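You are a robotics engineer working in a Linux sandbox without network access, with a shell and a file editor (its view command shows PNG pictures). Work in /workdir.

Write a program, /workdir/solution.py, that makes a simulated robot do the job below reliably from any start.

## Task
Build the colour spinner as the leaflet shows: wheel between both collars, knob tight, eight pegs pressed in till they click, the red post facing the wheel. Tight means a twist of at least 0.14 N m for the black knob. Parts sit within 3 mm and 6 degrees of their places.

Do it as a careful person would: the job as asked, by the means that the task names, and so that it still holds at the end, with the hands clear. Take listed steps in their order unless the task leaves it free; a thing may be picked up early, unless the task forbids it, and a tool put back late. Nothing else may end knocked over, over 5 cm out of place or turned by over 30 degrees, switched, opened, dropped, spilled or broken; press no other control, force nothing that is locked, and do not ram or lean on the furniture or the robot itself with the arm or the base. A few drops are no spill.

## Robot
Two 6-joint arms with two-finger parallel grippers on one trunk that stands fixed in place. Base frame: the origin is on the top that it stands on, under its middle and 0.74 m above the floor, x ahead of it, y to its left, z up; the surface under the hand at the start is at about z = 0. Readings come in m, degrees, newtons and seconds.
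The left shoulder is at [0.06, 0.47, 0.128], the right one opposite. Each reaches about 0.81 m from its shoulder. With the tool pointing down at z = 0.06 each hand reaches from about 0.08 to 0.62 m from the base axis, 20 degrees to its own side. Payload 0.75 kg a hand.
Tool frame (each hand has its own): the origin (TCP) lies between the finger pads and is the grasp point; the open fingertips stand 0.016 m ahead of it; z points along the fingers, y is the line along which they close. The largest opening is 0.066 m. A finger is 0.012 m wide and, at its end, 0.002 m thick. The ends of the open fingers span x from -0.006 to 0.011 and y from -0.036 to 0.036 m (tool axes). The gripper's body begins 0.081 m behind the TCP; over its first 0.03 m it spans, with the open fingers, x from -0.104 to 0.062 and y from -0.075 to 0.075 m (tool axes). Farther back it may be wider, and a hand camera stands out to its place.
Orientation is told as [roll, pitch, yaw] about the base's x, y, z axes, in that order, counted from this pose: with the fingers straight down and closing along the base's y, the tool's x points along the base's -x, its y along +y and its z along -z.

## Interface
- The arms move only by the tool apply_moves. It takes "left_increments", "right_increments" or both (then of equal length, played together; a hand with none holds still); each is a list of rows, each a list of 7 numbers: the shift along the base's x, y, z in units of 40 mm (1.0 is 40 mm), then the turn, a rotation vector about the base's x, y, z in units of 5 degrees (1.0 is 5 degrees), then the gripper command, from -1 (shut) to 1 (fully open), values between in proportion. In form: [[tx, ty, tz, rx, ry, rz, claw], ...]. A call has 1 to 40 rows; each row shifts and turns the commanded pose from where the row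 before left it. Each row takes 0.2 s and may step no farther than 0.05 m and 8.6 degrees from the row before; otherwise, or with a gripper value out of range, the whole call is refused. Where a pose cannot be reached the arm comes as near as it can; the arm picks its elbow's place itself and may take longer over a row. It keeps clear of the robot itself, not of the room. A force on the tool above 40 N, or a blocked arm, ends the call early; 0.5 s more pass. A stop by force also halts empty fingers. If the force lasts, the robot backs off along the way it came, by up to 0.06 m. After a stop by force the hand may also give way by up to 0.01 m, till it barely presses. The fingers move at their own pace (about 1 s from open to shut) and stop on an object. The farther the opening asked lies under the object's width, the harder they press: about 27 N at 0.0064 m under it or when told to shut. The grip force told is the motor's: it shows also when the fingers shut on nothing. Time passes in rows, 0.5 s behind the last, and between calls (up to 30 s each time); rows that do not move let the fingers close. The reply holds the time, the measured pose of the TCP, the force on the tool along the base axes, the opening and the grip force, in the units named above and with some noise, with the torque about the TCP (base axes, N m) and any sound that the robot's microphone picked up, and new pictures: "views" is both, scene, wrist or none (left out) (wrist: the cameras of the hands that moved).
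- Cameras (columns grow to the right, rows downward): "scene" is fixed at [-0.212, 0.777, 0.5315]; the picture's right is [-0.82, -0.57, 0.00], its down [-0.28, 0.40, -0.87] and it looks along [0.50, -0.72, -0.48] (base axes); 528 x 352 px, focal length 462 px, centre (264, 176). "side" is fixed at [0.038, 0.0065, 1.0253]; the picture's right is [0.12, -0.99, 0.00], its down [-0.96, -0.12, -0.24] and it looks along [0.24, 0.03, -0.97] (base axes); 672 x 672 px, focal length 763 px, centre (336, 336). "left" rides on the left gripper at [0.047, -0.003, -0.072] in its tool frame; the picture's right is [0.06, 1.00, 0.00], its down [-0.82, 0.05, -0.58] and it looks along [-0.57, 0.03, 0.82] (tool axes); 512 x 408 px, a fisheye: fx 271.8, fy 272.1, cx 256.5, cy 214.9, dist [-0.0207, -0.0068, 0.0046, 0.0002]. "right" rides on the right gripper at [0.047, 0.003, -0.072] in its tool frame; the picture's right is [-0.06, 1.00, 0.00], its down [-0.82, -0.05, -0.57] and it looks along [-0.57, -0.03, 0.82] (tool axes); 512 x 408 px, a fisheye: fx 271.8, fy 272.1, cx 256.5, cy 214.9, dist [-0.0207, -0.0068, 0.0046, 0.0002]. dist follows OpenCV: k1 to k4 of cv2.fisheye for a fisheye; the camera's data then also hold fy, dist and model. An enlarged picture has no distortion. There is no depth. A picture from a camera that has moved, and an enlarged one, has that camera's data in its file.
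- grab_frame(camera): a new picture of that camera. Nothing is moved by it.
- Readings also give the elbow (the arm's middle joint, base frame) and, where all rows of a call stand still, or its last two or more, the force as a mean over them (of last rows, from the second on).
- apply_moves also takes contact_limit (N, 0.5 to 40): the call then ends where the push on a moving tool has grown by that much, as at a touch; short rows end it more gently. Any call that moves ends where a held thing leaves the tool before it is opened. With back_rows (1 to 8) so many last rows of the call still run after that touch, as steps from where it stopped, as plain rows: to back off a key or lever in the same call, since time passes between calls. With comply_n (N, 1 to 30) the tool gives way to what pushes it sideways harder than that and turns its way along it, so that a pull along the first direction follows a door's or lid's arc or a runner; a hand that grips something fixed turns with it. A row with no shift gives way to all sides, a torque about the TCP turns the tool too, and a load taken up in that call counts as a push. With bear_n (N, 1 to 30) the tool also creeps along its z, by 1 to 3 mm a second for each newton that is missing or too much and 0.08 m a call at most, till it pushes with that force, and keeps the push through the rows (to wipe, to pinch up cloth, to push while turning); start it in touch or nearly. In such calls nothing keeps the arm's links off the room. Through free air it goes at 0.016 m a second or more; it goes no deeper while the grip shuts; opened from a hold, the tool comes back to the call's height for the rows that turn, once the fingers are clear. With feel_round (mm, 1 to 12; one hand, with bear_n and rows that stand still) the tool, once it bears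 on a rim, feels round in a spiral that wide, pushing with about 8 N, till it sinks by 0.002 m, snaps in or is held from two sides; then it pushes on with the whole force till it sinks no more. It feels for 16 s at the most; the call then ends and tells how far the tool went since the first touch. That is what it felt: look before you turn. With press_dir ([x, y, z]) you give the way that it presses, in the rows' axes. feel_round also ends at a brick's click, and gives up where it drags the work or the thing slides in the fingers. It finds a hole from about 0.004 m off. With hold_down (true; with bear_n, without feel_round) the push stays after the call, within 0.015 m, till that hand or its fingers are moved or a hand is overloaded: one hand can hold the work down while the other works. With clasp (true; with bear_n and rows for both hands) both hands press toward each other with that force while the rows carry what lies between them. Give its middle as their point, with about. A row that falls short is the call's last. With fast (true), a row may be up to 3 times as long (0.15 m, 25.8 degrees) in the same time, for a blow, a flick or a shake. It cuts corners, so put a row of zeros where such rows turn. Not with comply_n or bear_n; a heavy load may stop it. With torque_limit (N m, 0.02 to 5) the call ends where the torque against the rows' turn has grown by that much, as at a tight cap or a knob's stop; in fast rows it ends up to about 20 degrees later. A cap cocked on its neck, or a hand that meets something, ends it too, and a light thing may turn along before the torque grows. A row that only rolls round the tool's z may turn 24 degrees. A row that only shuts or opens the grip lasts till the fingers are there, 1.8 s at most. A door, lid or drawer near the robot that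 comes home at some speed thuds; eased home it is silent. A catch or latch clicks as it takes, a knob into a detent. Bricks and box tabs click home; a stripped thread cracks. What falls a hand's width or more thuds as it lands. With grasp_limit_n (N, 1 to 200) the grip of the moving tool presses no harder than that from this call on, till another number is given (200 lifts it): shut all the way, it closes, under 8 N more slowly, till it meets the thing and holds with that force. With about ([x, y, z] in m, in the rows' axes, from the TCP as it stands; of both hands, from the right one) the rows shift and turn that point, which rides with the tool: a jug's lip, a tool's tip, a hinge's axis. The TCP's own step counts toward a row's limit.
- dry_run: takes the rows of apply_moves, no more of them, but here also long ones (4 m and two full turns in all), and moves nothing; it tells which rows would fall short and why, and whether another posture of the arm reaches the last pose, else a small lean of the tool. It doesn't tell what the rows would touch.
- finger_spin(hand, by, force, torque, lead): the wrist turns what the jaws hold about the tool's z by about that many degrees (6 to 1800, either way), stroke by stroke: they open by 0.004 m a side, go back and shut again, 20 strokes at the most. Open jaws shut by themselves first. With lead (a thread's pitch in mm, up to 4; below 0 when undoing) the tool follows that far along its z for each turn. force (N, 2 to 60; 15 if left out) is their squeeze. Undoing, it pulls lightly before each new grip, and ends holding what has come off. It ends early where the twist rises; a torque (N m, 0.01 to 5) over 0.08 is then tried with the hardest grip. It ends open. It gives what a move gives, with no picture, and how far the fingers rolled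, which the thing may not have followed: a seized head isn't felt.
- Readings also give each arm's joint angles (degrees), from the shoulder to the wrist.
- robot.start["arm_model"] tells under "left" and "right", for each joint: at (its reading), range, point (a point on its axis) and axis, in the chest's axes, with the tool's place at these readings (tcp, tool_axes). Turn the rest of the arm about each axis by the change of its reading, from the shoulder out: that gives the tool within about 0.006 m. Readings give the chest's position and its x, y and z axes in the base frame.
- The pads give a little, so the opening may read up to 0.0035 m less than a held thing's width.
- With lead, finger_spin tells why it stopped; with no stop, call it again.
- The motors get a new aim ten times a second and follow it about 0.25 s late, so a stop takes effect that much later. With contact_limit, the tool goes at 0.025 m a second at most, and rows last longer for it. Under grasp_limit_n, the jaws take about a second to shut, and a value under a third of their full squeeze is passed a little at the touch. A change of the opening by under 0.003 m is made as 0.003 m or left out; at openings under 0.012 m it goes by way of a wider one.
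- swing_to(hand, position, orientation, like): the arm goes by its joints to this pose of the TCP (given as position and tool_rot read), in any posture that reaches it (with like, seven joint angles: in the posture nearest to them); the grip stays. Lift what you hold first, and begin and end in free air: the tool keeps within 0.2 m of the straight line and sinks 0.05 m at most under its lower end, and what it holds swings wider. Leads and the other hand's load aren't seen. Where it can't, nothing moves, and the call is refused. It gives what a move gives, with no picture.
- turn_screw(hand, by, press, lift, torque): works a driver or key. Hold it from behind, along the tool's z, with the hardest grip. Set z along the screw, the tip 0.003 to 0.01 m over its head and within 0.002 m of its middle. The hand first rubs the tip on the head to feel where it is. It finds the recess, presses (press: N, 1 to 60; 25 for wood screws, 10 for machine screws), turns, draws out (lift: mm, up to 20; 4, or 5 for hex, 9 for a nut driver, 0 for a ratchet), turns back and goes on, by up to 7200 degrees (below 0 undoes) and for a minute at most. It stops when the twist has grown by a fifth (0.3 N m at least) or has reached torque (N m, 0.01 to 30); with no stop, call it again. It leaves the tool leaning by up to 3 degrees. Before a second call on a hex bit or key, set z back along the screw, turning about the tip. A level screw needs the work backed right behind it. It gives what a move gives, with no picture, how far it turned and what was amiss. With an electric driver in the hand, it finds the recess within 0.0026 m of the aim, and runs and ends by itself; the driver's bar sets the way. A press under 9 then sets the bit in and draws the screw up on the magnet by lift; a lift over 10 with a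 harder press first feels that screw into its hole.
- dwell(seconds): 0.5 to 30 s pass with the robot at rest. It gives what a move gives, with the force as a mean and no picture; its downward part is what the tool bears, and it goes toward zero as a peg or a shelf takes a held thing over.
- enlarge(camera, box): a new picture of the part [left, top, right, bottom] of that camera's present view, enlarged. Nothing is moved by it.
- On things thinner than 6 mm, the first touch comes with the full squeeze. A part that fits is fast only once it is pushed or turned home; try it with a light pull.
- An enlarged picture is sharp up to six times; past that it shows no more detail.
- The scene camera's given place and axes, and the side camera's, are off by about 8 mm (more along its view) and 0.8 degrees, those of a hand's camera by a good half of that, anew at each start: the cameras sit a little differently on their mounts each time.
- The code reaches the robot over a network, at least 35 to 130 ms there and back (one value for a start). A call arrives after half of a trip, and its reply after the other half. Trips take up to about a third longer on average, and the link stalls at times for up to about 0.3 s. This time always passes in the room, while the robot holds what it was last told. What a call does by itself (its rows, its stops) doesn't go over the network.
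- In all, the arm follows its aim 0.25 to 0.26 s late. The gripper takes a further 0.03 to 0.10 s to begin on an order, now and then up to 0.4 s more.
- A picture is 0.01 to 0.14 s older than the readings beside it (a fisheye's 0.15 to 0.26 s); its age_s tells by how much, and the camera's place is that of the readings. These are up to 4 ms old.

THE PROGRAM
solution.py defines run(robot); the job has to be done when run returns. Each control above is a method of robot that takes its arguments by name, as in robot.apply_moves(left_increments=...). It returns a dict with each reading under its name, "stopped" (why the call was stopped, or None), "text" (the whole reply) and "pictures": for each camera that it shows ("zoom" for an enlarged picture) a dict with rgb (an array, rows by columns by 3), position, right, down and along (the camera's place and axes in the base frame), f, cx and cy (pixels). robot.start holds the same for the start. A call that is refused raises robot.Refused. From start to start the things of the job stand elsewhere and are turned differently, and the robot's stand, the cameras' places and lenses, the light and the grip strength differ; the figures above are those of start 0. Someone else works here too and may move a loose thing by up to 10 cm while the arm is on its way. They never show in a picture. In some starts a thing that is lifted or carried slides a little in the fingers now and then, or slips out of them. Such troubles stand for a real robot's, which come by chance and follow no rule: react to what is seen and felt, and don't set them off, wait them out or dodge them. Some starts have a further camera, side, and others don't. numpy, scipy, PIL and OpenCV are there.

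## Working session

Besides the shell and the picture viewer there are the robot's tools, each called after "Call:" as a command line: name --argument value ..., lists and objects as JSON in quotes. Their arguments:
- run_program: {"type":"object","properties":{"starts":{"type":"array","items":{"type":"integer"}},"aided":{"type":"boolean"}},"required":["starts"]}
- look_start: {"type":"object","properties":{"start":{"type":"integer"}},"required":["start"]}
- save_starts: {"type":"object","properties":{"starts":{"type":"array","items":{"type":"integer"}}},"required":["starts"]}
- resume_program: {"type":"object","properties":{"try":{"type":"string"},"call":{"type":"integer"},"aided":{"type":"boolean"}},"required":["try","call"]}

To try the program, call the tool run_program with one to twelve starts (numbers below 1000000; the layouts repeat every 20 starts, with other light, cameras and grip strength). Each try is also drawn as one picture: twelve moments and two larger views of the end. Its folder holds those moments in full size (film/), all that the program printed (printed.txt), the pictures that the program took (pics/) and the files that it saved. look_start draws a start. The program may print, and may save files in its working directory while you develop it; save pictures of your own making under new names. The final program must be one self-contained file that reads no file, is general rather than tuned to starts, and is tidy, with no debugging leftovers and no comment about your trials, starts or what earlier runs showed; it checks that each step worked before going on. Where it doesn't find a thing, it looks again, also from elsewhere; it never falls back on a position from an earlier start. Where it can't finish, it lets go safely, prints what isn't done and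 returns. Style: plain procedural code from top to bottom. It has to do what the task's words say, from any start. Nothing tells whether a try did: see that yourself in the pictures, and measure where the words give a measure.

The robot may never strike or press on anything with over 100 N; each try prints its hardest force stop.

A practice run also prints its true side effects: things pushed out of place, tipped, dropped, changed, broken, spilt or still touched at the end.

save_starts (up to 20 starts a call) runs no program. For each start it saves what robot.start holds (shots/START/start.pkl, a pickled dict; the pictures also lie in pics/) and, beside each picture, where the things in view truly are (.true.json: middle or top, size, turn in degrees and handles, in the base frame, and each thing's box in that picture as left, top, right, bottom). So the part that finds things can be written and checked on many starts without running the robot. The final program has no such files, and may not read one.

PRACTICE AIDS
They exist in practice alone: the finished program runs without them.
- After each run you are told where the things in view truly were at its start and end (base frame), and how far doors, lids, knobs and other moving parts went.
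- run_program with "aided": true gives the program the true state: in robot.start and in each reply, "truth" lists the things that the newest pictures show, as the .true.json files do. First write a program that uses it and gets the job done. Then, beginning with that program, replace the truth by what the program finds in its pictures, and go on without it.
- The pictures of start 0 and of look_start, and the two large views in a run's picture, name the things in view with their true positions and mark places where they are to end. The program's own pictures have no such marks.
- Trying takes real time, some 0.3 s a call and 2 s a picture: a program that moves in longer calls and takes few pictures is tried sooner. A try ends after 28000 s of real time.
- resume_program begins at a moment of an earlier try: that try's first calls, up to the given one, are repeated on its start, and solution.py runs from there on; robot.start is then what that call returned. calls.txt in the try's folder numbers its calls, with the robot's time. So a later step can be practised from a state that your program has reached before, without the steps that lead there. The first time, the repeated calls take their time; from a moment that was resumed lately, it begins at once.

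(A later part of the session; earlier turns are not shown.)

```bash
cd /workdir && sed -n 1,330p src/g_hands.py
```

```text
# ---------------------------------------------------------------- choosing how to reach

TRAVEL = 0.12  # the hand and what it carries pass everything at this height
SPREAD, SPREAD_LYING = 0.018, 0.008  # how much wider than a part the fingers open for it
ALL_ROUND = np.arange(0, 360, 15) * DEG
PARKED = {'left': (0.36, 0.38, 0.18), 'right': (0.36, -0.32, 0.18)}


def other(side):
    return 'left' if side == 'right' else 'right'


def azimuth(side, point):
    return heading(point[:2] - SHOULDER[side][:2])


def ease(side, tool):
    """How well the arm can take a pose: 1 is easy, and below 0 it is at a limit.

    The elbow is kept from swinging back or outward, where there may be a wall.
    """
    q, span = wanted_joints(side, tool), norm(wrist_offset(side, tool))
    inward = q[0] * (1 if side == 'right' else -1)
    elbow = ELBOW_OFFSET * np.cos(q[1]) + UPPER_ARM * np.sin(q[1])
    roll, bend, spin = abs(q[3:] / DEG)
    margins = ((76 - inward / DEG) / 3, (elbow + 0.11) / 0.025, (elbow * np.sin(inward) + 0.035) / 0.025,
               (0.596 - span) / 0.025, (bend - 15) / 20, (122 - bend) / 10, (85 - roll) / 20, (168 - spin) / 15)
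    return min(1, *margins) - roll / 400 - spin / 700


def viewpoint(side, points, nearest=-1):
    """How well, and from which pose, the hand's camera can look at these points."""
    arm, centre, options = arms[side], (points.max(0) + points.min(0)) / 2, []
    for back, lean, height in ((-0.02, 0, 0.17), (0.01, 0, 0.17), (0, 0, 0.22), (0.04, 10, 0.17), (0.04, 10, 0.22),
                               (0.1, 20, 0.17), (0.17, 25, 0.17)):
        for yaw in np.arange(-90, 91, 15) * DEG:
            tool = grasp_pose(carry(flat(*centre[:2], height, yaw), (-back, 0, 0)), yaw, lean * DEG)
            shown = in_view(arm['lens'], project(arm['lens'], carry(inv(tool @ arm['mount']), points))).mean()
            reach = ease(side, tool)
            score = min(reach, 5 * reach) + 2 * shown - 3 * back - 2 * height - 0.1 * abs(yaw)
            options.append((score - 9 * (back < nearest), tool))
    return max(options, key=lambda option: option[0])


@cache
def hand_points(opening):
    """Points on the fingers, the gripper's body and its camera, in the tool's frame."""
    levels = np.arange(-80, 17, 4)
    low, high, inner, outer = (np.interp(levels, [-81, -45, -10, 16], marks) for marks in (
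        [-31, -23, -10, -1], [28, 26, 14, 9], [8, 6, 2.6, 0], [45, 29, 13.4, 2]))
    finger = np.vstack([np.c_[low + share * (high - low), y, levels] for share in (0, 0.5, 1) for y in (inner, outer)])
    finger = finger / 1000 + [0, opening / 2, 0]
    body = [(x, y, -0.081) for x in np.linspace(-0.104, 0.062, 12) for y in np.linspace(-0.075, 0.075, 11)]
    lens = [(x, y, -0.062) for x in (0.04, 0.055, 0.07) for y in (-0.02, 0, 0.02)]
    return np.vstack([finger, finger * [1, -1, 1], body, lens])


def cylinders(points):
    """A row of upright cylinders, as x, y, radius and top, that covers a convex body."""
    corners = cv2.boxPoints(cv2.minAreaRect(np.float32(points[:, :2] * 1000))) / 1000
    short, long = sorted(corners[1:3] - corners[:2], key=norm)
    count = round(1.4 * norm(long) / norm(short))
    ticks = (np.arange(count) - (count - 1) / 2) / max(count - 1, 1) * (1 - norm(short) / norm(long))
    return [(*(corners.mean(0) + tick * long), norm(short) / 2 + 0.001, points[:, 2].max()) for tick in ticks]


def obstacles(kind, part):
    """Cylinders round the trunk, the spindle and all small parts but the one at this pose.

    A post that has not been made out counts as standing on the board, facing all ways.
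    """
    spindle = carry(things['base'], SPINDLE)
    found = [(0, 0, 0.06, 1)]
    if norm(spindle[:2] - part[:2, 3]) > 0.008:
        found.append((*spindle[:2], 0.016, 0.108))
    others = [(name, frame) for name, frames in job['loose'].items() for frame in frames]
    others += [('post', frame) for frame in sockets('post')[:4] if kind != 'post' and not job['loose']['post']]
    others += [('peg', things['wheel'] @ flat(*hole(k))) for k in job['pegs']]
    for name, frame in others:
        if norm((frame - part)[:2, 3]) > 0.008:
            found += [each for body in shown_bodies(name, upright(frame)) for each in cylinders(carry(frame, body))]
    return np.array(found)


def merit(side, tool, opening, around):
    """How well the hand can come down to a pose between the things around it."""
    reach = ease(side, tool) if abs(tool[2, 1]) < 0.45 and tool[2, 2] < -0.6 else -9
    if reach < -0.5:
        return reach - 10
    reach = min(reach, ease(side, raised(tool, max(TRAVEL - tool[2, 3], 0.02))))
    points = carry(tool, hand_points(opening))
    beside = norm(points[:, None, :2] - around[:, :2], axis=2) - around[:, 2]
    room = np.maximum(beside, points[:, 2:] - around[:, 3]).min()
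    clear = np.min([points[:, 2]] + [np.maximum(outside(name, points), points[:, 2] - top_of(name)) for name in things])
    free = min(1 - abs(tool[2, 1]), room / 0.008, clear / 0.002)
    return reach * free if min(reach, free) > 0 else min(reach, free)


def grasp(kind, spin, lean, pad=None):
    """The tool's pose in a part's frame: leaning off the part's axis, in a direction that is spun round it."""
    return grasp_pose(PARTS[kind]['grip'] * UP, spin, lean, pad or PARTS[kind]['pad'])


def holds(kind, part):
    """Groups of grasps, each group round the part's axis.

    A lying part can also be taken roughly, from any side, to be laid elsewhere. Such grasps have no lean.
    """
    width = PARTS[kind]['width']
    pad, spread = (None, SPREAD) if upright(part) else (FINGERTIPS, SPREAD_LYING)
    for lean in np.array(range(-20 * (kind == 'post'), 46, 5) if upright(part) else range(-180, 180, 5)) * DEG:
        for spins in ALL_ROUND[::12 if upright(part) else 6, None] if kind == 'post' else [ALL_ROUND]:
            yield [dict(hold=grasp(kind, spin, lean, pad), spin=spin, lean=lean, width=width,
                        opening=width + spread, square=1) for spin in spins]
    for yaw in [] if upright(part) or kind == 'post' else ALL_ROUND + heading(part[:, 2]):
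        across = carry(flat(0, 0, 0, -yaw), surface(kind, part))
        centre = carry(flat(0, 0, 0, yaw), (across.max(0) + across.min(0)) / 2)
        square = 1 - 0.6 * abs(np.sin(2 * (yaw - heading(part[:, 2]))))
        yield [dict(hold=inv(part) @ grasp_pose(centre, yaw, lean * DEG, FINGERTIPS), spin=0, lean=None,
                    opening=np.ptp(across[:, 1]) + spread, square=square) for lean in range(-40, 41, 10)]


def takings(kind, part):
    """For each hand, the best grasp of each group that it can take on a part."""
    around, found = obstacles(kind, part), []
    for group in holds(kind, part):
        for side in arms:
            ways = [dict(way, part=part, side=side, merit=merit(side, part @ way['hold'], way['opening'], around))
                    for way in group if (part @ way['hold'])[2, 2] < -0.69]
            found += sorted(ways, key=lambda way: way['merit'])[-1:]
    return [dict(way, merit=way['merit'] * way['square']) for way in found if way['merit'] > -0.1]


def putting(kind, way, in_hand, target):
    """The merit of the best way round in which a hand can set a part at a target, and that turn."""
    around = obstacles(kind, target)
    return max((merit(way['side'], target @ flat(0, 0, 0, turn) @ inv(in_hand), way['opening'], around), turn)
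               for turn in ([0] if kind == 'post' else ALL_ROUND))


def suits(kind, way, target, relay):
    """The knob and the wheel are fitted from straight above, and the post from behind its pointer."""
    if way['lean'] is None or abs(way['lean']) > 46 * DEG:
        return not upright(target)
    if kind == 'post':
        return relay or (way['spin'] == 0 and way['lean'] > -21 * DEG)
    return relay or way['lean'] == 0 or kind in ('collar', 'peg')


def best_way(kind, grasps, target, favourite=None, relay=None):
    """Of these grasps, the best one for bringing a part to a target: its place, or else a relay."""
    ways = [dict(merit=-9, worth=-9)]
    for way in grasps:
        if suits(kind, way, target, relay):
            merits = way['merit'], putting(kind, way, inv(way['hold']), target)[0]
            awkward = 0.3 if way['lean'] is None else abs(way['lean'] / DEG - PARTS[kind]['lean']) / 500
            worth = min(merits) + 0.2 * max(merits) - awkward - 0.5 * (favourite == other(way['side']))
            ways.append(dict(way, merit=min(merits), worth=worth))
    return dict(max(ways, key=lambda way: way['worth']), relay=relay, detours=0)


def standing_relays(kind):
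    """Places where a part can be stood to be taken anew, each with the thing that it is on."""
    if kind == 'post':
        return [('board', flat(*POST_PLACE, k * 90 * DEG)) for k in range(4)]
    if kind == 'peg':
        return [('board', flat(*PEG_PLACES[k])) for k in job['bare']]
    if job['mounted']:
        return [('wheel', flat(0, 0, DISC, (k + 0.5) * 45 * DEG) @ flat(0.054, 0)) for k in (1, 2, 3, 6, 7)]
    if kind == 'wheel':
        return []
    return [('base', flat(*SPINDLE[:2], BASE_TOP, k * 60 * DEG) @ flat(0.06, 0)) for k in range(1, 6)]


def lying_relays(kind, part):
    """The ways round in which a fallen part can be laid on a free spot: near the right hand, or between both."""
    around = obstacles(kind, part)
    spots = np.array([[x, y, 0] for x in np.arange(0.24, 0.43, 0.01) for y in np.arange(-0.2, 0.06, 0.01)])
    room = (norm(spots[:, None, :2] - around[:, :2], axis=2) - around[:, 2]).min(1)
    room = np.min([room, *(abs(outside(name, spots)) for name in things)], axis=0).clip(0, 0.04)
    places = [spots[np.argmax(room - 0.15 * norm(spots - (0.3, y, 0), axis=1))] for y in (-0.15, 0.04)]
    rests = [at_rest(kind, np.array(tipped) * DEG) for tipped in PARTS[kind]['tipped'] if norm(tipped) % 180]
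    rest = max(rests, key=lambda rest: rest[2, :3] @ part[2, :3] if kind == 'post' else -abs(rest - part)[2, 2])
    return [('board', inv(things['board']) @ flat(*place[:2], relief(place), yaw) @ rest)
            for place in places for yaw in ALL_ROUND[::2]]


def promise(way):
    """A way's merit, less what its relays cost and more if it is a close call."""
    return way['merit'] - way['detours'] - 0.5 * (way['merit'] < 0.1) - 2 * (way['merit'] < -0.1)


def choose_way(kind, parts, target, favourite=None, may_lie=True):
    """The best way to bring one of these parts to a target: directly, or else by relays."""
    way, detour = best_way(kind, [], target), 0.6 if kind == 'peg' else 0.1
    for part in parts:
        if way['merit'] < 0.4:
            way = max(way, best_way(kind, takings(kind, part), target, favourite), key=promise)
    if not parts or promise(way) >= 0.5 - detour:
        return way
    part, grasps = parts[0], takings(kind, parts[0])
    relays = standing_relays(kind) + (lying_relays(kind, part) if may_lie and not upright(part) else [])
    for anchor, place in relays:
        if way['merit'] > (0.7 if upright(place) else 0.3):
            break
        between = things[anchor] @ place
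        first = best_way(kind, grasps, between, relay=(anchor, place))
        if first['merit'] > max(-0.1, promise(way) + detour + 0.05):
            if upright(place):
                onward = best_way(kind, takings(kind, between), target)
            else:
                onward = first if upside_down(part) else choose_way(kind, [between], target, may_lie=False)
            first.update(merit=min(first['merit'], onward['merit']), detours=onward['detours'] + detour)
            way = max(way, first, key=promise)
    return way


# ---------------------------------------------------------------- getting about and keeping track

TABLE = [np.array([x, y, 0]) for y in (-0.1, 0.1, -0.3, 0.3) for x in (0.34, 0.18)]


def lift_needed(side, tool):
    """How far a pose has to be raised for the hand and what it holds to pass over everything."""
    held = arms[side]['held']
    points = np.vstack([hand_points(0.05)] + ([surface(held['kind'], held['pose'])] if held else []))
    return TRAVEL - carry(tool, points)[:, 2].min()


def route(side, goal):
    """The legs that bring the tool over everything to a pose."""
    start = true_pose(side)
    if norm(goal[:2, 3] - start[:2, 3]) < 0.012 and norm(untwist(inv(start) @ goal)[3:]) < 15 * DEG:
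        return [(goal, FAST)]
    lifts = [(frame, lift_needed(side, frame)) for frame in (start, goal)]
    return [(raised(frame, lift), FAST) for frame, lift in lifts if lift > 0] + [(goal, FAST)]


def settle(goal):
    """The legs that end at a pose always from the same side, so that friction acts alike."""
    start = raised(goal, 0.012)
    start[:3, 3] += 0.005 * goal[:3, 1]
    return [(start, 0.01), (goal, SLOW)]


def park(side):
    """Takes a hand out of the way, to its own side."""
    goal = grasp_pose(PARKED[side], 0)
    if norm((goal - true_pose(side))[:3, 3]) > 0.02:
        move(side, *route(side, goal))


def view(points, favourite=None):
    """Looks at some points from above, with the hand that sees them best."""
    options = []
    for side, arm in arms.items():
        score, tool = viewpoint(side, points)
        burden = 0 if arm['held'] is None else 3 if arm['held']['kind'] == 'wheel' else 1
        options.append((score + 1.5 * (side == favourite) - burden, side, tool))
    _, side, tool = max(options, key=lambda option: option[0])
    park(other(side))
    return look(side, *route(side, tool), opening=None if arms[side]['held'] else FULL_OPENING)


def unhidden(shot, name):
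    """The picture without the parts of it where something stands in front of this thing."""
    hiding = [carry(held_pose(side), body) for side, arm in arms.items() if arm['held']
              for body in PARTS[arm['held']['kind']]['bodies']]
    if job['mounted'] and name != 'board':
        bodies = [STACK] + [PEG_BODY + hole(k) for k in job['pegs']] + [WHEEL_DISC] * (name == 'base')
        hiding += [carry(things['wheel'], body) for body in bodies]
    rest = dict(shot)
    for points in hiding:
        cover_body(rest, points)
    return rest


def tie(name):
    """Once the wheel is on the spindle, the base and the wheel shift together."""
    if job['mounted'] and name != 'board':
        gap = (things['wheel'][:3, 3] - carry(things['base'], SPINDLE))[:2]
        things['base' if name == 'wheel' else 'wheel'][:2, 3] += gap if name == 'wheel' else -gap


def align_holes(shot):
    """Turns the wheel's pose so that its holes lie on the picture's dark spots."""
    turns = np.arange(-22, 22, 0.5) * DEG
    spots = np.vstack([circle(hole(k), 0.002, 8)[0] for k in range(8)])
    pixels = np.array([project(shot, carry(inv(camera(shot)) @ things['wheel'] @ flat(0, 0, 0, turn), spots))
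                       for turn in turns])
    brightness, shown = sample(shot['tints'], pixels)[..., 2], in_view(shot, pixels)
    if shown.any():
        dark = shown & (brightness < np.median(brightness[shown]) - 1)
        counts = np.convolve(dark.sum(1), np.array([1, 2, 3, 4, 3, 2, 1]) / 16, 'same')
        if counts.max() > 3:
            things['wheel'] = things['wheel'] @ flat(0, 0, 0, turns[np.argmax(counts)])


def follow(shot, name):
    """Keeps up with the board, the base or the wheel, which may have shifted a little."""
    loosen(name, 0.0015, *((4 * DEG, 0.0002, 0.2 * DEG) if name == 'wheel' else (0.3 * DEG,)))
    shot.setdefault('marks', [])  #DEV
    shot = unhidden(shot, name)
    if name == 'wheel' and job['mounted']:
        align_holes(shot)
    found = track(shot, name)
    tie(name)
    return found


def count_sectors(shot):
    """Tells by the sectors' colours which of the wheel's eight holes is which."""
    middles = circle(DISC * UP, 0.048, 8)[0]
    pixels = project(shot, carry(inv(camera(shot)) @ things['wheel'], middles))
    tints, colours = sample(shot['tints'], pixels[None])[0, :, :2], wheel_pattern(*middles.T[:2, None])[0][0, :, :2]
    shown = in_view(shot, pixels)
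    if shown.sum() >= 4:
        seen, *expected = (unit((each[shown] - each[shown].mean(0)).ravel())
                           for each in [tints] + [np.roll(colours, k, 0) for k in range(8)])
        scores = np.array(expected) @ seen
        LOG('sectors', scores)  #DEV
        if scores.max() > scores[0] + 0.3:
            things['wheel'] = things['wheel'] @ flat(0, 0, 0, np.argmax(scores) * 45 * DEG)


def locate(name, favourite=None, place=np.eye(4)):
    """Makes sure where the board, the base or the wheel is. Returns a picture of it and of a place on it."""
    last = things[name][:3, 3].copy()
```

```bash
cd /workdir && sed -n 331,622p src/g_hands.py
```

```text
    points = carry(things[name], np.vstack([BIG[name]['extent'], circle(place[:3, 3] + 0.03 * UP, 0.025, 8)[0]]))
    for aside in ((0, 0, 0), (0, -0.1, 0), (0, 0.1, 0), (0.08, 0, 0), (-0.08, 0, 0)):
        shot = view(points + aside, favourite)
        found = follow(shot, name)
        if not found and job['mounted'] and name != 'board':
            found = discover(shot, 'wheel', things['wheel'][2, 3], last, 0.14)
            tie('wheel')
            found = found and (name == 'wheel' or discover(unhidden(shot, name), name, 0, things[name][:3, 3], 0.04))
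        elif not found:
            found = discover(shot, name, last[2], last, 0.14)
        if found:
            if name == 'wheel':
                count_sectors(unhidden(shot, name))
            return shot if norm(things[name][:3, 3] - last) < 0.03 else locate(name, favourite, place)
    raise Trouble(f'the {name} is not to be found')


def in_place(kind, frame):
    """Whether a part at this pose is one of those that are already fitted."""
    if norm(frame[:2, 3] - carry(things['base'], SPINDLE)[:2]) < 0.012:
        return True
    return kind == 'peg' and any(norm((frame[:3, 3] - carry(things['wheel'], hole(k)))[:2]) < 0.01 for k in job['pegs'])


def note_parts(shot, sought, centre, thorough):
    """Brings the loose parts up to date with a picture. Returns those of the kind sought, the handiest first."""
    shot.setdefault('marks', [])  #DEV
    shot, seen = unhidden(shot, 'wheel'), {}
    for kind, known in job['loose'].items():
        found = spot(shot, kind, centre * [1, 1, 0] + 0.025 * UP, thorough=thorough and kind == sought)
        seen[kind] = [frame for frame in found if not in_place(kind, frame)]
        job['loose'][kind] = seen[kind] + [frame for frame in known if not visible(shot, middle(kind, frame))]
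    for k, place in enumerate(carry(things['board'], PEG_PLACES)):
        if any(norm(frame[:3, 3] - place) < 0.005 for frame in job['loose']['peg']):
            job['bare'].discard(k)
        elif visible(shot, place):
            job['bare'].add(k)
    return sorted(seen[sought], key=lambda frame: norm(frame[:3, 3] - SHOULDER['right']))


def searches(kind):
    """Looks, view after view, for loose parts of a kind: where one was left, on the board, then all round.

    Yields the parts of each view, and whether they have to be looked at more closely.
    """
    if kind == 'wheel':
        yield [things['wheel']], False
        return
    left_at, upset = job['left_at'], job['upset']
    job.update(left_at=None, upset=False)
    places = [(name, things[name][:3, 3]) for name in ('board', 'base')] + [(None, point) for point in TABLE]
    if left_at is not None:
        places.sort(key=lambda place: (place[0] is None, norm(place[1] - left_at)))
        places.insert(0, (support(left_at), left_at))
    for name, point in places:
        if name:
            shot = locate(name, place=flat(*POST_PLACE + 0.04 * UP) if (name, kind) == ('board', 'post') else np.eye(4))
        else:
            shot = view(rectangle(point * [1, 1, 0], 0.18, 0.22, 6)[0])
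        if not upset:
            yield note_parts(shot, kind, point, False), False
        for part in sorted(note_parts(shot, kind, point, True), key=upright):
            yield [part], True


# ---------------------------------------------------------------- taking and putting

def holding():
    return any(arm['held'] for arm in arms.values())


def held_pose(side):
    return true_pose(side) @ arms[side]['held']['pose']


def grips(side, width):
    """Whether the fingers are as far apart as a part is wide."""
    return abs(arms[side]['opening'] + 0.0015 - width) < 0.004


def see_held(shot, side):
    """Measures how the part sits in the fingers, where it may have slid."""
    held = arms[side]['held']
    kind, axes = held['kind'], flat(0, 0, PARTS[held['kind']]['grip'], held['way']['spin'])
    require(grips(side, held['way']['width']), f'the {kind} is not in the fingers')
    if held['way']['lean'] is None:
        return
    outline, seen = part_outline(kind), inv(camera(shot)) @ held_pose(side)
    doubt = covariance([0.002, 0.002, 0.002, 2 * DEG, 2 * DEG, 3 * DEG] if kind == 'wheel' else
                       [0.002, 0.0007, 0.002, 1 * DEG, 3 * DEG, 5 * DEG if kind == 'knob' else 0.01], axes)
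    fits = [fit_outline(shot, outline, seen, doubt, reaches) for reaches in ((3, 2, 2), (12, 8, 5, 3, 2))]
    shift, _, share, hits = max(fits, key=lambda fit: fit[3])
    if share < 0.7:
        slides = [axes @ pose((0, 0, drop), (0, swing * DEG, 0)) @ inv(axes)
                  for drop in (0, -0.004) for swing in (-12, 0, 12)]
        slid = max((fit_outline(shot, outline, seen @ slide, doubt, (12, 8, 5, 3, 2)) + (slide,) for slide in slides),
                   key=lambda fit: fit[3])
        if slid[2] > 0.75 and slid[3] > 1.2 * hits:
            shift, share = untwist(slid[4] @ twist(slid[0])), slid[2]
    held.update(sure=share > 0.33, clearest=max(held['clearest'], share))
    if share > max(0.42, 0.78 * held['clearest']):
        held['pose'] = held['pose'] @ twist(shift)
    LOG('   held', kind, '%.2f' % share, shift[:3] * 1000, shift[3:] / DEG, 'in tool', held['pose'][:3, 3] * 1000, 'world', held_pose(side)[:3, 3] * 1000, held_pose(side)[:2, 2] / DEG)  #DEV
    require(held['sure'], f'the {kind} is not seen in the fingers')


def refit(shot, kind, part, doubt):
    """A part's pose in a new picture."""
    if kind == 'wheel':
        require(follow(shot, 'wheel'), 'the wheel is not where it was')
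        return things['wheel']
    name = support(middle(kind, part))
    if name:
        place = inv(things[name]) @ part
        follow(shot, name)
        part = things[name] @ place
    part, share = max((fit_part(shot, kind, part @ flat(0, 0, 0, turn * DEG), each) for each in (doubt, 0.001)
                       for turn in ((0, 12, -12) if kind == 'knob' else (0,))), key=lambda fit: fit[1])
    LOG('   refit', kind, part[:3, 3] * 1000, part[:3, 2], '%.2f' % share)  #DEV
    require(share + 0.3 * coloured(shot, kind, part) > 0.55, f'the {kind} is not where it was')
    return part


def drawn_off(part, tool, height):
    """A tool's pose, shifted along the axis of a standing part, or straight up from a lying one."""
    return pose(height * (part[:3, 2] if upright(part) else UP)) @ tool


def approach(kind, way):
    """Brings the open hand over a part. Returns its picture, and how high it is above the grasp."""
    side, goal = way['side'], way['part'] @ way['hold']
    over = surface(kind, way['part'])[:, 2].max() + 0.012 - carry(goal, FINGERTIPS)[2]
    park(other(side))
    goal = drawn_off(way['part'], goal, over)
    return look(side, *route(side, raised(goal, 0.02)), (goal, SLOW), opening=way['opening']), over


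def find_way(kind, target, favourite):
    """Finds a loose part of this kind and a way to bring it to the target."""
    for parts, doubtful in searches(kind):
        for _ in range(3):
            way = choose_way(kind, parts, target, favourite)
            if way['merit'] < -0.1:
                break
            if not doubtful:
                return way
            centre, axis = middle(kind, way['part']), way['part'][:3, 2]
            shot = unhidden(approach(kind, way)[0], 'wheel')
            parts = [frame for frame in spot(shot, kind, centre, 0.07 if kind == 'post' else 0.03, True)
                     if norm(middle(kind, frame) - centre) < 0.02][:1]
            if not parts:
                part, share = fit_part(shot, kind, way['part'], 0.004)
                parts = [part] if share > 0.75 else []
            job['loose'][kind] = parts + [frame for frame in job['loose'][kind] if frame is not way['part']]
            if parts and norm(middle(kind, parts[0]) - centre) < 0.005 and (
                    abs(parts[0][:3, 2] @ axis) if kind == 'collar' else parts[0][:3, 2] @ axis) > 0.97:
                return way
    raise Trouble(f'no loose {kind} is to be found within reach')


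def take_hold(kind, way):
    """Comes down on a part, looking as it goes, and shuts the fingers on it."""
    side, arm = way['side'], arms[way['side']]
    LOG('PICK', kind, side, 'lean %s spin %.0f yaw %.0f merit %.2f' % (way['lean'] and round(way['lean'] / DEG), way['spin'] / DEG, facing(way['part'] @ way['hold']) / DEG, way['merit']), 'relay' * bool(way.get('relay')), way['part'][:3, 2])  #DEV
    job['left_at'] = way['part'][:3, 3]
    shot, over = approach(kind, way)
    part = refit(shot, kind, way['part'], 0.005)
    for _ in range(3):
        goal = part @ way['hold']
        part = refit(look(side, (drawn_off(part, goal, over), 0.008), (goal, SLOW)), kind, part, 0.002)
        LOG('   pick miss', (inv(part @ way['hold']) @ true_pose(side))[:3, 3] * 1000)  #DEV
        if norm((part @ way['hold'] - true_pose(side))[:3, 3]) < 0.002:
            break
    move(side, opening=0, rest=5)
    way.setdefault('width', max(arm['opening'] + 0.0015, 0.012))
    require(grips(side, way['width']), f'the fingers missed the {kind}')
    in_hand = inv(true_pose(side)) @ part
    in_hand[1, 3] -= carry(in_hand, carry(way['hold'], FINGERTIPS))[1]
    arm['held'] = dict(kind=kind, way=way, pose=in_hand, origin=true_pose(side), sure=True, clearest=0)


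def pick(kind, way):
    """Takes a part, lifts it a little and looks how it sits."""
    side, taken = way['side'], way['part'][:3, 3]
    take_hold(kind, way)
    for frames in job['loose'].values():
        frames[:] = [frame for frame in frames if norm(frame[:3, 3] - taken) > 0.008]
    job['bare'] |= {k for k, place in enumerate(carry(things['board'], PEG_PLACES)) if norm(place - taken) < 0.005}
    see_held(look(side, (drawn_off(way['part'], true_pose(side), 0.03), SLOW)), side)


def hover(side, anchor, place, height, tolerance, watcher=None):
    """Holds the part over its place on the anchor. Returns the tool's pose that puts it there."""
    held = arms[side]['held']

    def goal():
        return things[anchor] @ place @ flat(0, 0, 0, held['turn']) @ inv(held['pose'])

    def check(*legs):
        if watcher:
            move(side, *legs)
        shot = look(watcher) if watcher else look(side, *legs)
        see_held(shot, side)
        require(follow(shot, anchor) or anchor == 'board', f'the {anchor} is not where it was')

    if not watcher:
        park(other(side))
    if len(route(side, goal())) > 1:
        check(*route(side, raised(goal(), max(height + 0.02, lift_needed(side, goal())))))
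    for count in range(5):
        check(*settle(raised(goal(), height)))
        miss = carry(flat(0, 0, 0, -facing(goal())), (held_pose(side) - things[anchor] @ place)[:3, 3])
        LOG('   hover miss', (miss - height * UP) * 1000)  #DEV
        if norm(miss[:2] * [0.5, 1]) < tolerance * (1 + count / 4):
            break
    return goal()


def feel_round(side):
    """Lets the tool feel round in a small spiral until the part sinks."""
    reply = job['robot'].apply_moves(**{side + '_increments': [[0, 0, 0, 0, 0, 0, -1]] * 5},
                                     bear_n=5, press_dir=[0, 0, -1], feel_round=3)
    note(reply)
    lose_aim(side)
    LOG('  BEAR', reply['clock'], true_pose(side)[:3, 3] * 1000, 'part', held_pose(side)[:3, 3] * 1000, arms[side]['force'], SOUND(reply))  #DEV


def lower(side, goal, heights):
    """Lowers the tool by stages to a pose, feeling for the way wherever the part is held up."""
    for height in heights:
        if true_pose(side)[2, 3] - goal[2, 3] > height + 0.002:
            move(side, (raised(goal, height), SLOW), push=0)
        if true_pose(side)[2, 3] - goal[2, 3] > height + 0.004:
            feel_round(side)
            goal = raised(true_pose(side), goal[2, 3] - true_pose(side)[2, 3])
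    return true_pose(side)[2, 3] - goal[2, 3]


def part_with(side):
    """Notes where the held part has left the hand."""
    if arms[side]['held']:
        job['left_at'] = held_pose(side)[:3, 3]
        if arms[side]['held']['kind'] == 'wheel':
            things['wheel'] = flat(*job['left_at'][:2], TRAY_FLOOR, heading(held_pose(side)[:, 0]))
            forget('wheel')
    arms[side]['held'] = None


def let_go(side, rise=0.05):
    """Opens the fingers and lifts the hand."""
    held = arms[side]['held']
    part_with(side)
    move(side, opening=held['way']['opening'] if held else PARTS['knob']['width'] + SPREAD, rest=4)
    move(side, (raised(true_pose(side), rise), 0.008), push=0)
    regain_aim(side)


def put_down(side, anchor, place):
    """Sets the held part on a place from where it can be taken again."""
    if arms[side]['held']['kind'] in ('peg', 'post') and upright(place):
        lower(side, hover(side, anchor, place, 0.017, 0.0007), [0.004, 0])
    else:
        move(side, (hover(side, anchor, place, 0.012, 0.003), SLOW), push=0)
    let_go(side)


def put_back(side):
    """Sets the held part down where it was taken."""
    origin = arms[side]['held']['origin']
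    park(other(side))
    move(side, *route(side, raised(origin, 0.04)), *settle(raised(origin, 0.016)))
    lower(side, origin, [0.003, 0])
    let_go(side)


def fetch(kind, anchor, place, favourite=None):
    """Gets a part into a hand that can fit it at a place on the anchor. Returns that hand."""
    for _ in range(4):
        if not holding():
            pick(kind, find_way(kind, things[anchor] @ place, favourite))
        side, held = next((side, arm['held']) for side, arm in arms.items() if arm['held'])
        relay = held['way']['relay']
        target = things[relay[0]] @ relay[1] if relay else things[anchor] @ place
        score, held['turn'] = putting(kind, held['way'], held['pose'], target)
        LOG('   putting %.2f' % score)  #DEV
        if score < -0.8 or not held['sure']:
            put_back(side)
        elif relay:
            put_down(side, *relay)
        else:
            return side
    raise Trouble(f'the {kind} cannot be brought to its place')
```

```bash
cd /workdir && cat src/h_steps.py
```

```text
# ---------------------------------------------------------------- the steps

COLLAR_SEAT, WHEEL_SEAT = flat(*SPINDLE[:2], BASE_TOP), flat(*SPINDLE[:2], BASE_TOP + 0.012)
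TOP_COLLAR_SEAT, KNOB_SEAT = flat(0, 0, HUB_TOP), flat(0, 0, HUB_TOP + 0.012)
POST_SEAT = flat(*SOCKET - 0.006 * UP, np.pi)
STACK = lathe((DISC, HUB_RADIUS), (0.071, HUB_RADIUS))
SPINDLE_SHOULDER = 0.080
STROKE = 140  # how far the hand turns the knob, in degrees to either side

# Where a part does not go in, it is aimed again, a little aside by one of these.
ASIDE = np.array([(0, 0), (0.5, -0.6), (-0.8, 0.4), (1.1, 0.6), (-0.5, -1.1), (0, 1.2), (1.5, -0.4)]) / 1000


def survey():
    """Finds the board, the wheel and the base, and sees each from three sides to calibrate the arms."""
    for side in arms:
        regain_aim(side)
    for side, name, floor, centre in (('right', 'board', 0, (0.3, -0.17)), ('left', 'wheel', TRAY_FLOOR, (0.33, 0.36)),
                                      ('left', 'base', 0, (0.3, 0.12))):
        for aside in ((0, 0), (-0.06, 0), (0, -0.09), (0, 0.07), (0.06, 0)):
            point = np.add(centre, aside)
            shot = look(side, (grasp_pose((*point, 0.27), 0, -6 * DEG), FAST), opening=FULL_OPENING)
            found = shot and discover(shot, name, floor, point, 0.2)
            if found:
                break
        require(found, f'the {name} is not to be found')
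        for turn, lean, height in ((-35, 10, 0.16), (45, 15, 0.14)):
            point = things[name][:3, 3]
            yaw = turn * DEG + 0.5 * azimuth(side, point)
            tool = grasp_pose(carry(flat(*point, yaw), (0, 0, height)), yaw, lean * DEG * (name != 'base'))
            loosen(name, 0.0003, 0.1 * DEG)
            shot = look(side, (tool, FAST)) if ease(side, tool) > -0.5 else None
            if shot and not track(shot, name):
                discover(shot, name, floor, point, 0.14)


def thread_on(side, anchor, place, watcher=None):
    """Slides the held collar or wheel down the spindle to its place."""
    to_shoulder = things['base'][2, 3] + SPINDLE_SHOULDER - (things[anchor] @ place)[2, 3]
    goal = hover(side, anchor, place, to_shoulder + 0.018, 0.0008, watcher)
    left = lower(side, goal, [to_shoulder - 0.006, 0.001])
    require(left < to_shoulder - 0.003, 'the part does not go over the spindle')


def standing(kind, anchor, place, side, leeway=0.002):
    """The pose of a part that is seen to stand at a place on the anchor, or None. In doubt both hands look."""
    for favourite in (side, other(side)):
        shot = locate(anchor, favourite, place)
        target = things[anchor] @ place
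        found, share = max((fit_part(shot, kind, target @ flat(0, 0, 0, turn * DEG), 0.001, leeway)
                            for turn in ((0, 18) if kind == 'knob' else (0,))), key=lambda fit: fit[1])
        score = (share + coloured(shot, kind, found)) * (norm((found - target)[:3, 3]) < 1.5 * leeway)
        LOG('   seated', kind, (found - target)[:3, 3] * 1000, '%.2f' % share, '%.2f' % coloured(shot, kind, found))  #DEV
        if abs(score - 0.65) > 0.15:
            break
    return found if score > 0.65 else None


def seated(kind, anchor, place, side):
    return standing(kind, anchor, place, side) is not None


def add_collar(anchor, place):
    """Threads a collar on the spindle, onto the base or the wheel."""
    if holding():
        locate(anchor, 'right')
    elif seated('collar', anchor, place, 'right'):
        return
    side = fetch('collar', anchor, place)
    thread_on(side, anchor, place)
    let_go(side)
    require(seated('collar', anchor, place, side), 'the collar is not seated')


def wheel_is_on():
    """Looks whether the wheel lies on the lower collar."""
    locate('base', 'left')
    if holding():
        return False
    locate('wheel', 'left')
    return norm(things['wheel'][:3, 3] - (things['base'] @ WHEEL_SEAT)[:3, 3]) < 0.005


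def seat_wheel():
    """Takes it that the wheel is at its seat, to be measured there anew."""
    things['wheel'] = flat(*(things['base'] @ WHEEL_SEAT)[:3, 3], heading(things['wheel'][:, 0]))
    forget('wheel')


def add_wheel():
    """Threads the wheel on. It hides the spindle from the hand that holds it, so the other one watches."""
    if not wheel_is_on():
        side = fetch('wheel', 'base', WHEEL_SEAT)
        watcher = other(side)
        sight = viewpoint(watcher, carry(things['base'] @ WHEEL_SEAT, BIG['wheel']['extent']), 0.15)[1]
        move(watcher, *route(watcher, sight), opening=FULL_OPENING)
        thread_on(side, 'base', WHEEL_SEAT, watcher)
        let_go(side, 0.09)
        seat_wheel()
        require(wheel_is_on(), 'the wheel is not seated')
    job['mounted'] = True
    seat_wheel()


def screw_down(side):
    """Turns the gripped knob, stroke by stroke, to its stop. It is pressed so that the base stays put."""
    centre = flat(*(things['wheel'] @ raised(KNOB_SEAT, 0.005))[:3, 3])
    ahead = azimuth(side, centre[:3, 3])

    def at(turn):
        return centre @ grasp('knob', ahead + turn * DEG, 0), FAST

    def present():
        return wrap(facing(true_pose(side)) - ahead) / DEG

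    for stroke in range(16):
        push = 12 if stroke else 4
        move(side, at(present()), push=push, rest=2)
        stopped = move(side, *map(at, np.linspace(present(), -STROKE, 9)[1:]), push=push, torque_limit=0.3)['stopped']
        if stopped:
            replies = move(side, (at(present() - 12)[0], SLOW), push=16, rest=1), move(side, push=16, rest=1)
            twisting = [reply[side + '_moment'][2] for reply in replies]
            LOG('  STROKE', stroke, twisting, true_pose(side)[:3, 3] * 1000); TRUTH(side, ('knob', 'base'))  #DEV
            move(side, at(present()), push=0, rest=1)
            return 'torque' in stopped and np.mean(twisting) > 0.25
        move(side, at(present()), push=0, rest=1)
        move(side, opening=0.044, rest=3, push=0)
        move(side, *map(at, np.linspace(present(), STROKE, 9)[1:]), push=0)
        move(side, opening=0, rest=4, push=0)
        if not grips(side, PARTS['knob']['width']):
            break
    return False


def set_on_stud(side):
    """Sets the held knob down till the stud is in it."""
    for aside in ASIDE:
        goal = raised(hover(side, 'wheel', KNOB_SEAT @ flat(*1.1 * aside), 0.018, 0.0006), 0.005)
        move(side, (goal, SLOW), push=0)
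        LOG('  STUD', aside * 1000, (true_pose(side) - goal)[:3, 3] * 1000)  #DEV
        if (true_pose(side) - goal)[2, 3] < 0.0042:
            return
        move(side, (raised(true_pose(side), 0.012), SLOW), push=0)
        regain_aim(side)
    raise Trouble('the knob does not go over the stud')


def add_knob():
    """Sets the knob on the stud, unless it is there already, and screws it tight."""
    on_stud = standing('knob', 'wheel', raised(KNOB_SEAT, 0.004), 'left', 0.005)
    if on_stud is not None and not holding():
        way = best_way('knob', takings('knob', on_stud), on_stud)
        require(way['merit'] > -0.5, 'the knob is out of reach')
        side = way['side']
        take_hold('knob', way)
    else:
        side = fetch('knob', 'wheel', KNOB_SEAT)
        set_on_stud(side)
    part_with(side)
    tight = screw_down(side)
    let_go(side)
    require(tight and seated('knob', 'wheel', KNOB_SEAT, side), 'the knob is not tight')


def off_station(side, number):
    """How far the wheel has to turn anticlockwise to bring this hole nearest to an arm's shoulder."""
    wheel = things['wheel']
    return wrap(heading(SHOULDER[side] - wheel[:3, 3]) - heading(wheel[:, 0]) - number * 45 * DEG)


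def nearest_hole(side, numbers):
    return min(numbers, key=lambda number: abs(off_station(side, number)))


def turning_pose(side, number, turn, height, lean):
    """The tool's pose round a fitted peg, once the wheel has turned by so much."""
    point = carry(things['wheel'] @ flat(0, 0, height, turn), hole(number))
    return flat(*point) @ grasp('peg', azimuth(side, point), lean * DEG)


def turning_lean(side, number, turn):
    """How well, and with which lean, an arm can turn the wheel by so much."""
    return max((min(ease(side, turning_pose(side, number, each, 0.02, lean)) for each in (0, turn)) - lean / 300, lean)
               for lean in range(15, 46, 5))


def peg_side():
    """The hand that fits the pegs: the right one, which is next to the board, if it reaches the wheel."""
    return 'right' if turning_lean('right', nearest_hole('right', range(8)), 0)[0] > -0.1 else 'left'


def turn_wheel(side):
    """Turns the wheel on by one hole, with the nearest fitted peg between the open fingers."""
    number = nearest_hole(side, job['pegs'])
    turn = off_station(side, number - 1)
    lean = turning_lean(side, number, turn)[1]

    def at(share, height):
        return turning_pose(side, number, share * turn, height, lean)

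    LOG('TURN', side, turn / DEG, lean)  #DEV
    park(other(side))
    shot = look(side, *route(side, at(0, 0.04)), (at(0, 0.03), SLOW), opening=PARTS['peg']['width'] + 0.008)
    require(follow(shot, 'wheel'), 'the wheel is not where it was')
    move(side, *[(at(share, 0.004), 0.006) for share in np.linspace(0, 1.07, 7)], push=0, rest=2)
    move(side, (at(1, 0.04), 0.008), push=0)
    things['wheel'] = things['wheel'] @ flat(0, 0, 0, turn)


def count_pegs(side):
    """Looks at the wheel, and strikes out the pegs whose holes show dark and open."""
    shot = locate('wheel', side)
    for number in list(job['pegs']):
        frame = things['wheel'] @ flat(*hole(number))
        spots = carry(frame, np.vstack([circle((0, 0, 0), 0.0015, 8)[0], circle((0, 0, 0), 0.005, 8)[0]]))
        brightness = sample(shot['tints'], project(shot, carry(inv(camera(shot)), spots))[None])[0, :, 2]
        LOG('   peg', number, '%.2f %.2f' % (brightness[8:].mean() - brightness[:8].mean(), coloured(shot, 'peg', frame)))  #DEV
        dark = visible(shot, spots).all() and brightness[:8].mean() < brightness[8:].mean() - 0.6
        if dark and coloured(shot, 'peg', frame) < 0.3:
            job['pegs'].remove(number)


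def press_in(side, goal):
    """Sets the held peg's pin down on its hole and presses. Returns whether the peg snapped in."""
    job['snapped'], start, bias = False, true_pose(side), arms[side]['bias']
    ahead = flat(0, 0, 0, facing(goal))[:3, 0]
    gap = (goal - start)[:3, 3]
    keep_lead(side)
    move(side, (pose(ahead * (ahead @ gap - 0.0006) + UP * (gap[2] + 0.005)) @ start, 0.003), push=0)
    LOG('  LAND', 0.6, 0, carry(flat(0, 0, 0, -heading(ahead)), (true_pose(side) - goal)[:3, 3]) * 1000, arms[side]['force'])  #DEV
    seat = raised(true_pose(side), (goal - true_pose(side))[2, 3])
    for push, highest in ((4, 1), (8, 0.0053), (12, 0.0036), (15, 0.0036), (18, 0)):
        move(side, (seat, SLOW), push=push, rest=1)
        LOG('  PRESS', push, carry(flat(0, 0, 0, -heading(ahead)), (true_pose(side) - goal)[:3, 3]) * 1000, arms[side]['force'], job['snapped'])  #DEV
        if job['snapped'] or (true_pose(side) - seat)[2, 3] > highest:
            break
    move(side, (raised(true_pose(side), 0.001), SLOW), push=0, rest=1)
    arms[side]['bias'] = bias
    return job['snapped']


def add_peg(side):
    """Fits a peg in the open hole that is nearest to this arm."""
    number = nearest_hole(side, open_holes())
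    place = flat(*hole(number), number * 45 * DEG)
    side = fetch('peg', 'wheel', place, side)
    for aside in ASIDE:
        if press_in(side, hover(side, 'wheel', place @ flat(*aside), 0.018, 0.00045)):
            job['pegs'].append(number)
            LOG('SNAP', aside * 1000)  #DEV
            let_go(side)
            job['left_at'] = None
            return
        move(side, (raised(true_pose(side), 0.015), SLOW), push=0)
        regain_aim(side)
    arms[side]['held']['sure'] = False
    raise Trouble('the peg does not snap in')


def add_pegs(count):
    """Goes on until the wheel is seen to have so many pegs."""
    for _ in range(12):
        count_pegs(peg_side())
        if len(job['pegs']) >= count:
            return
        side = peg_side()
        if holding() or abs(off_station(side, nearest_hole(side, open_holes()))) < 25 * DEG:
            add_peg(side)
            if len(job['pegs']) == count < 8:
                return
        else:
            turn_wheel(side)
    raise Trouble('the wheel does not turn')


def add_post():
    """Presses the post into its socket, with the pointer toward the wheel."""
    if seated('post', 'base', POST_SEAT, 'right') and not holding():
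        return
    side = fetch('post', 'base', POST_SEAT)
    goal = hover(side, 'base', POST_SEAT, 0.023, 0.0007)
    require(lower(side, goal, [0.008]) < 0.012, 'the post does not enter its socket')
    for push in (8, 14):
        move(side, (goal, SLOW), push=push, rest=2)
        LOG('  POST', push, (true_pose(side) - goal)[:3, 3] * 1000, arms[side]['force']); TRUTH(side, 'post')  #DEV
    move(side, (true_pose(side), SLOW), push=0, rest=1)
    let_go(side)
    require(seated('post', 'base', POST_SEAT, side), 'the post is not seated')


def clear_hands():
    """Sets down whatever is still held, and takes both hands away."""
    for side, arm in arms.items():
        if arm['held']:
            put_back(side)
    for side in arms:
        park(side)


STEPS = [('finding the parts', survey),
         ('the lower collar', add_collar, 'base', COLLAR_SEAT),
         ('the wheel', add_wheel),
         ('the upper collar', add_collar, 'wheel', TOP_COLLAR_SEAT),
         ('the knob', add_knob),
         *[(f'peg {count}', add_pegs, count) for count in range(1, 9)],
         ('the red post', add_post)]


def recover():
    """Brings both hands up into free air, open unless they hold a part."""
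    job['upset'] = True
    for side, arm in arms.items():
        arm['bias'] = np.zeros(6)
        if not (arm['held'] and grips(side, arm['held']['way']['width'])):
            part_with(side)
            move(side, opening=min(max(arm['opening'], 0.012) + SPREAD, FULL_OPENING), rest=3, push=0)
        if lift_needed(side, true_pose(side)) > 0:
            move(side, (raised(true_pose(side), lift_needed(side, true_pose(side))), 0.008), push=0)
        regain_aim(side)


def attempt(step, *arguments):
    """Tries a step several times. Returns whether it got done."""
    for count in range(6):
        try:
            if count or step is clear_hands:
                recover()
            step(*arguments)
            return True
        except (Trouble, job['robot'].Refused) as trouble:
            print(f'Trouble: {trouble}.')
            LOG('TROUBLE', trouble)  #DEV
    return False


def run(robot):
    begin(robot)
    job['robot'] = COUNTED(robot)  #DEV
    if STATE: RESTORE(robot)  #DEV
    CHECK(job['done'])  #DEV
    while job['done'] < len(STEPS) and attempt(*STEPS[job['done']][1:]):
        job.update(done=job['done'] + 1, left_at=None, upset=False)
        CHECK(job['done'])  #DEV
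    attempt(clear_hands)
    FLUSH()  #DEV
    missing = [step[0] for step in STEPS[job['done']:]]
    print('Not done: ' + ', '.join(missing) + '.' if missing else 'The colour spinner is built.')
```

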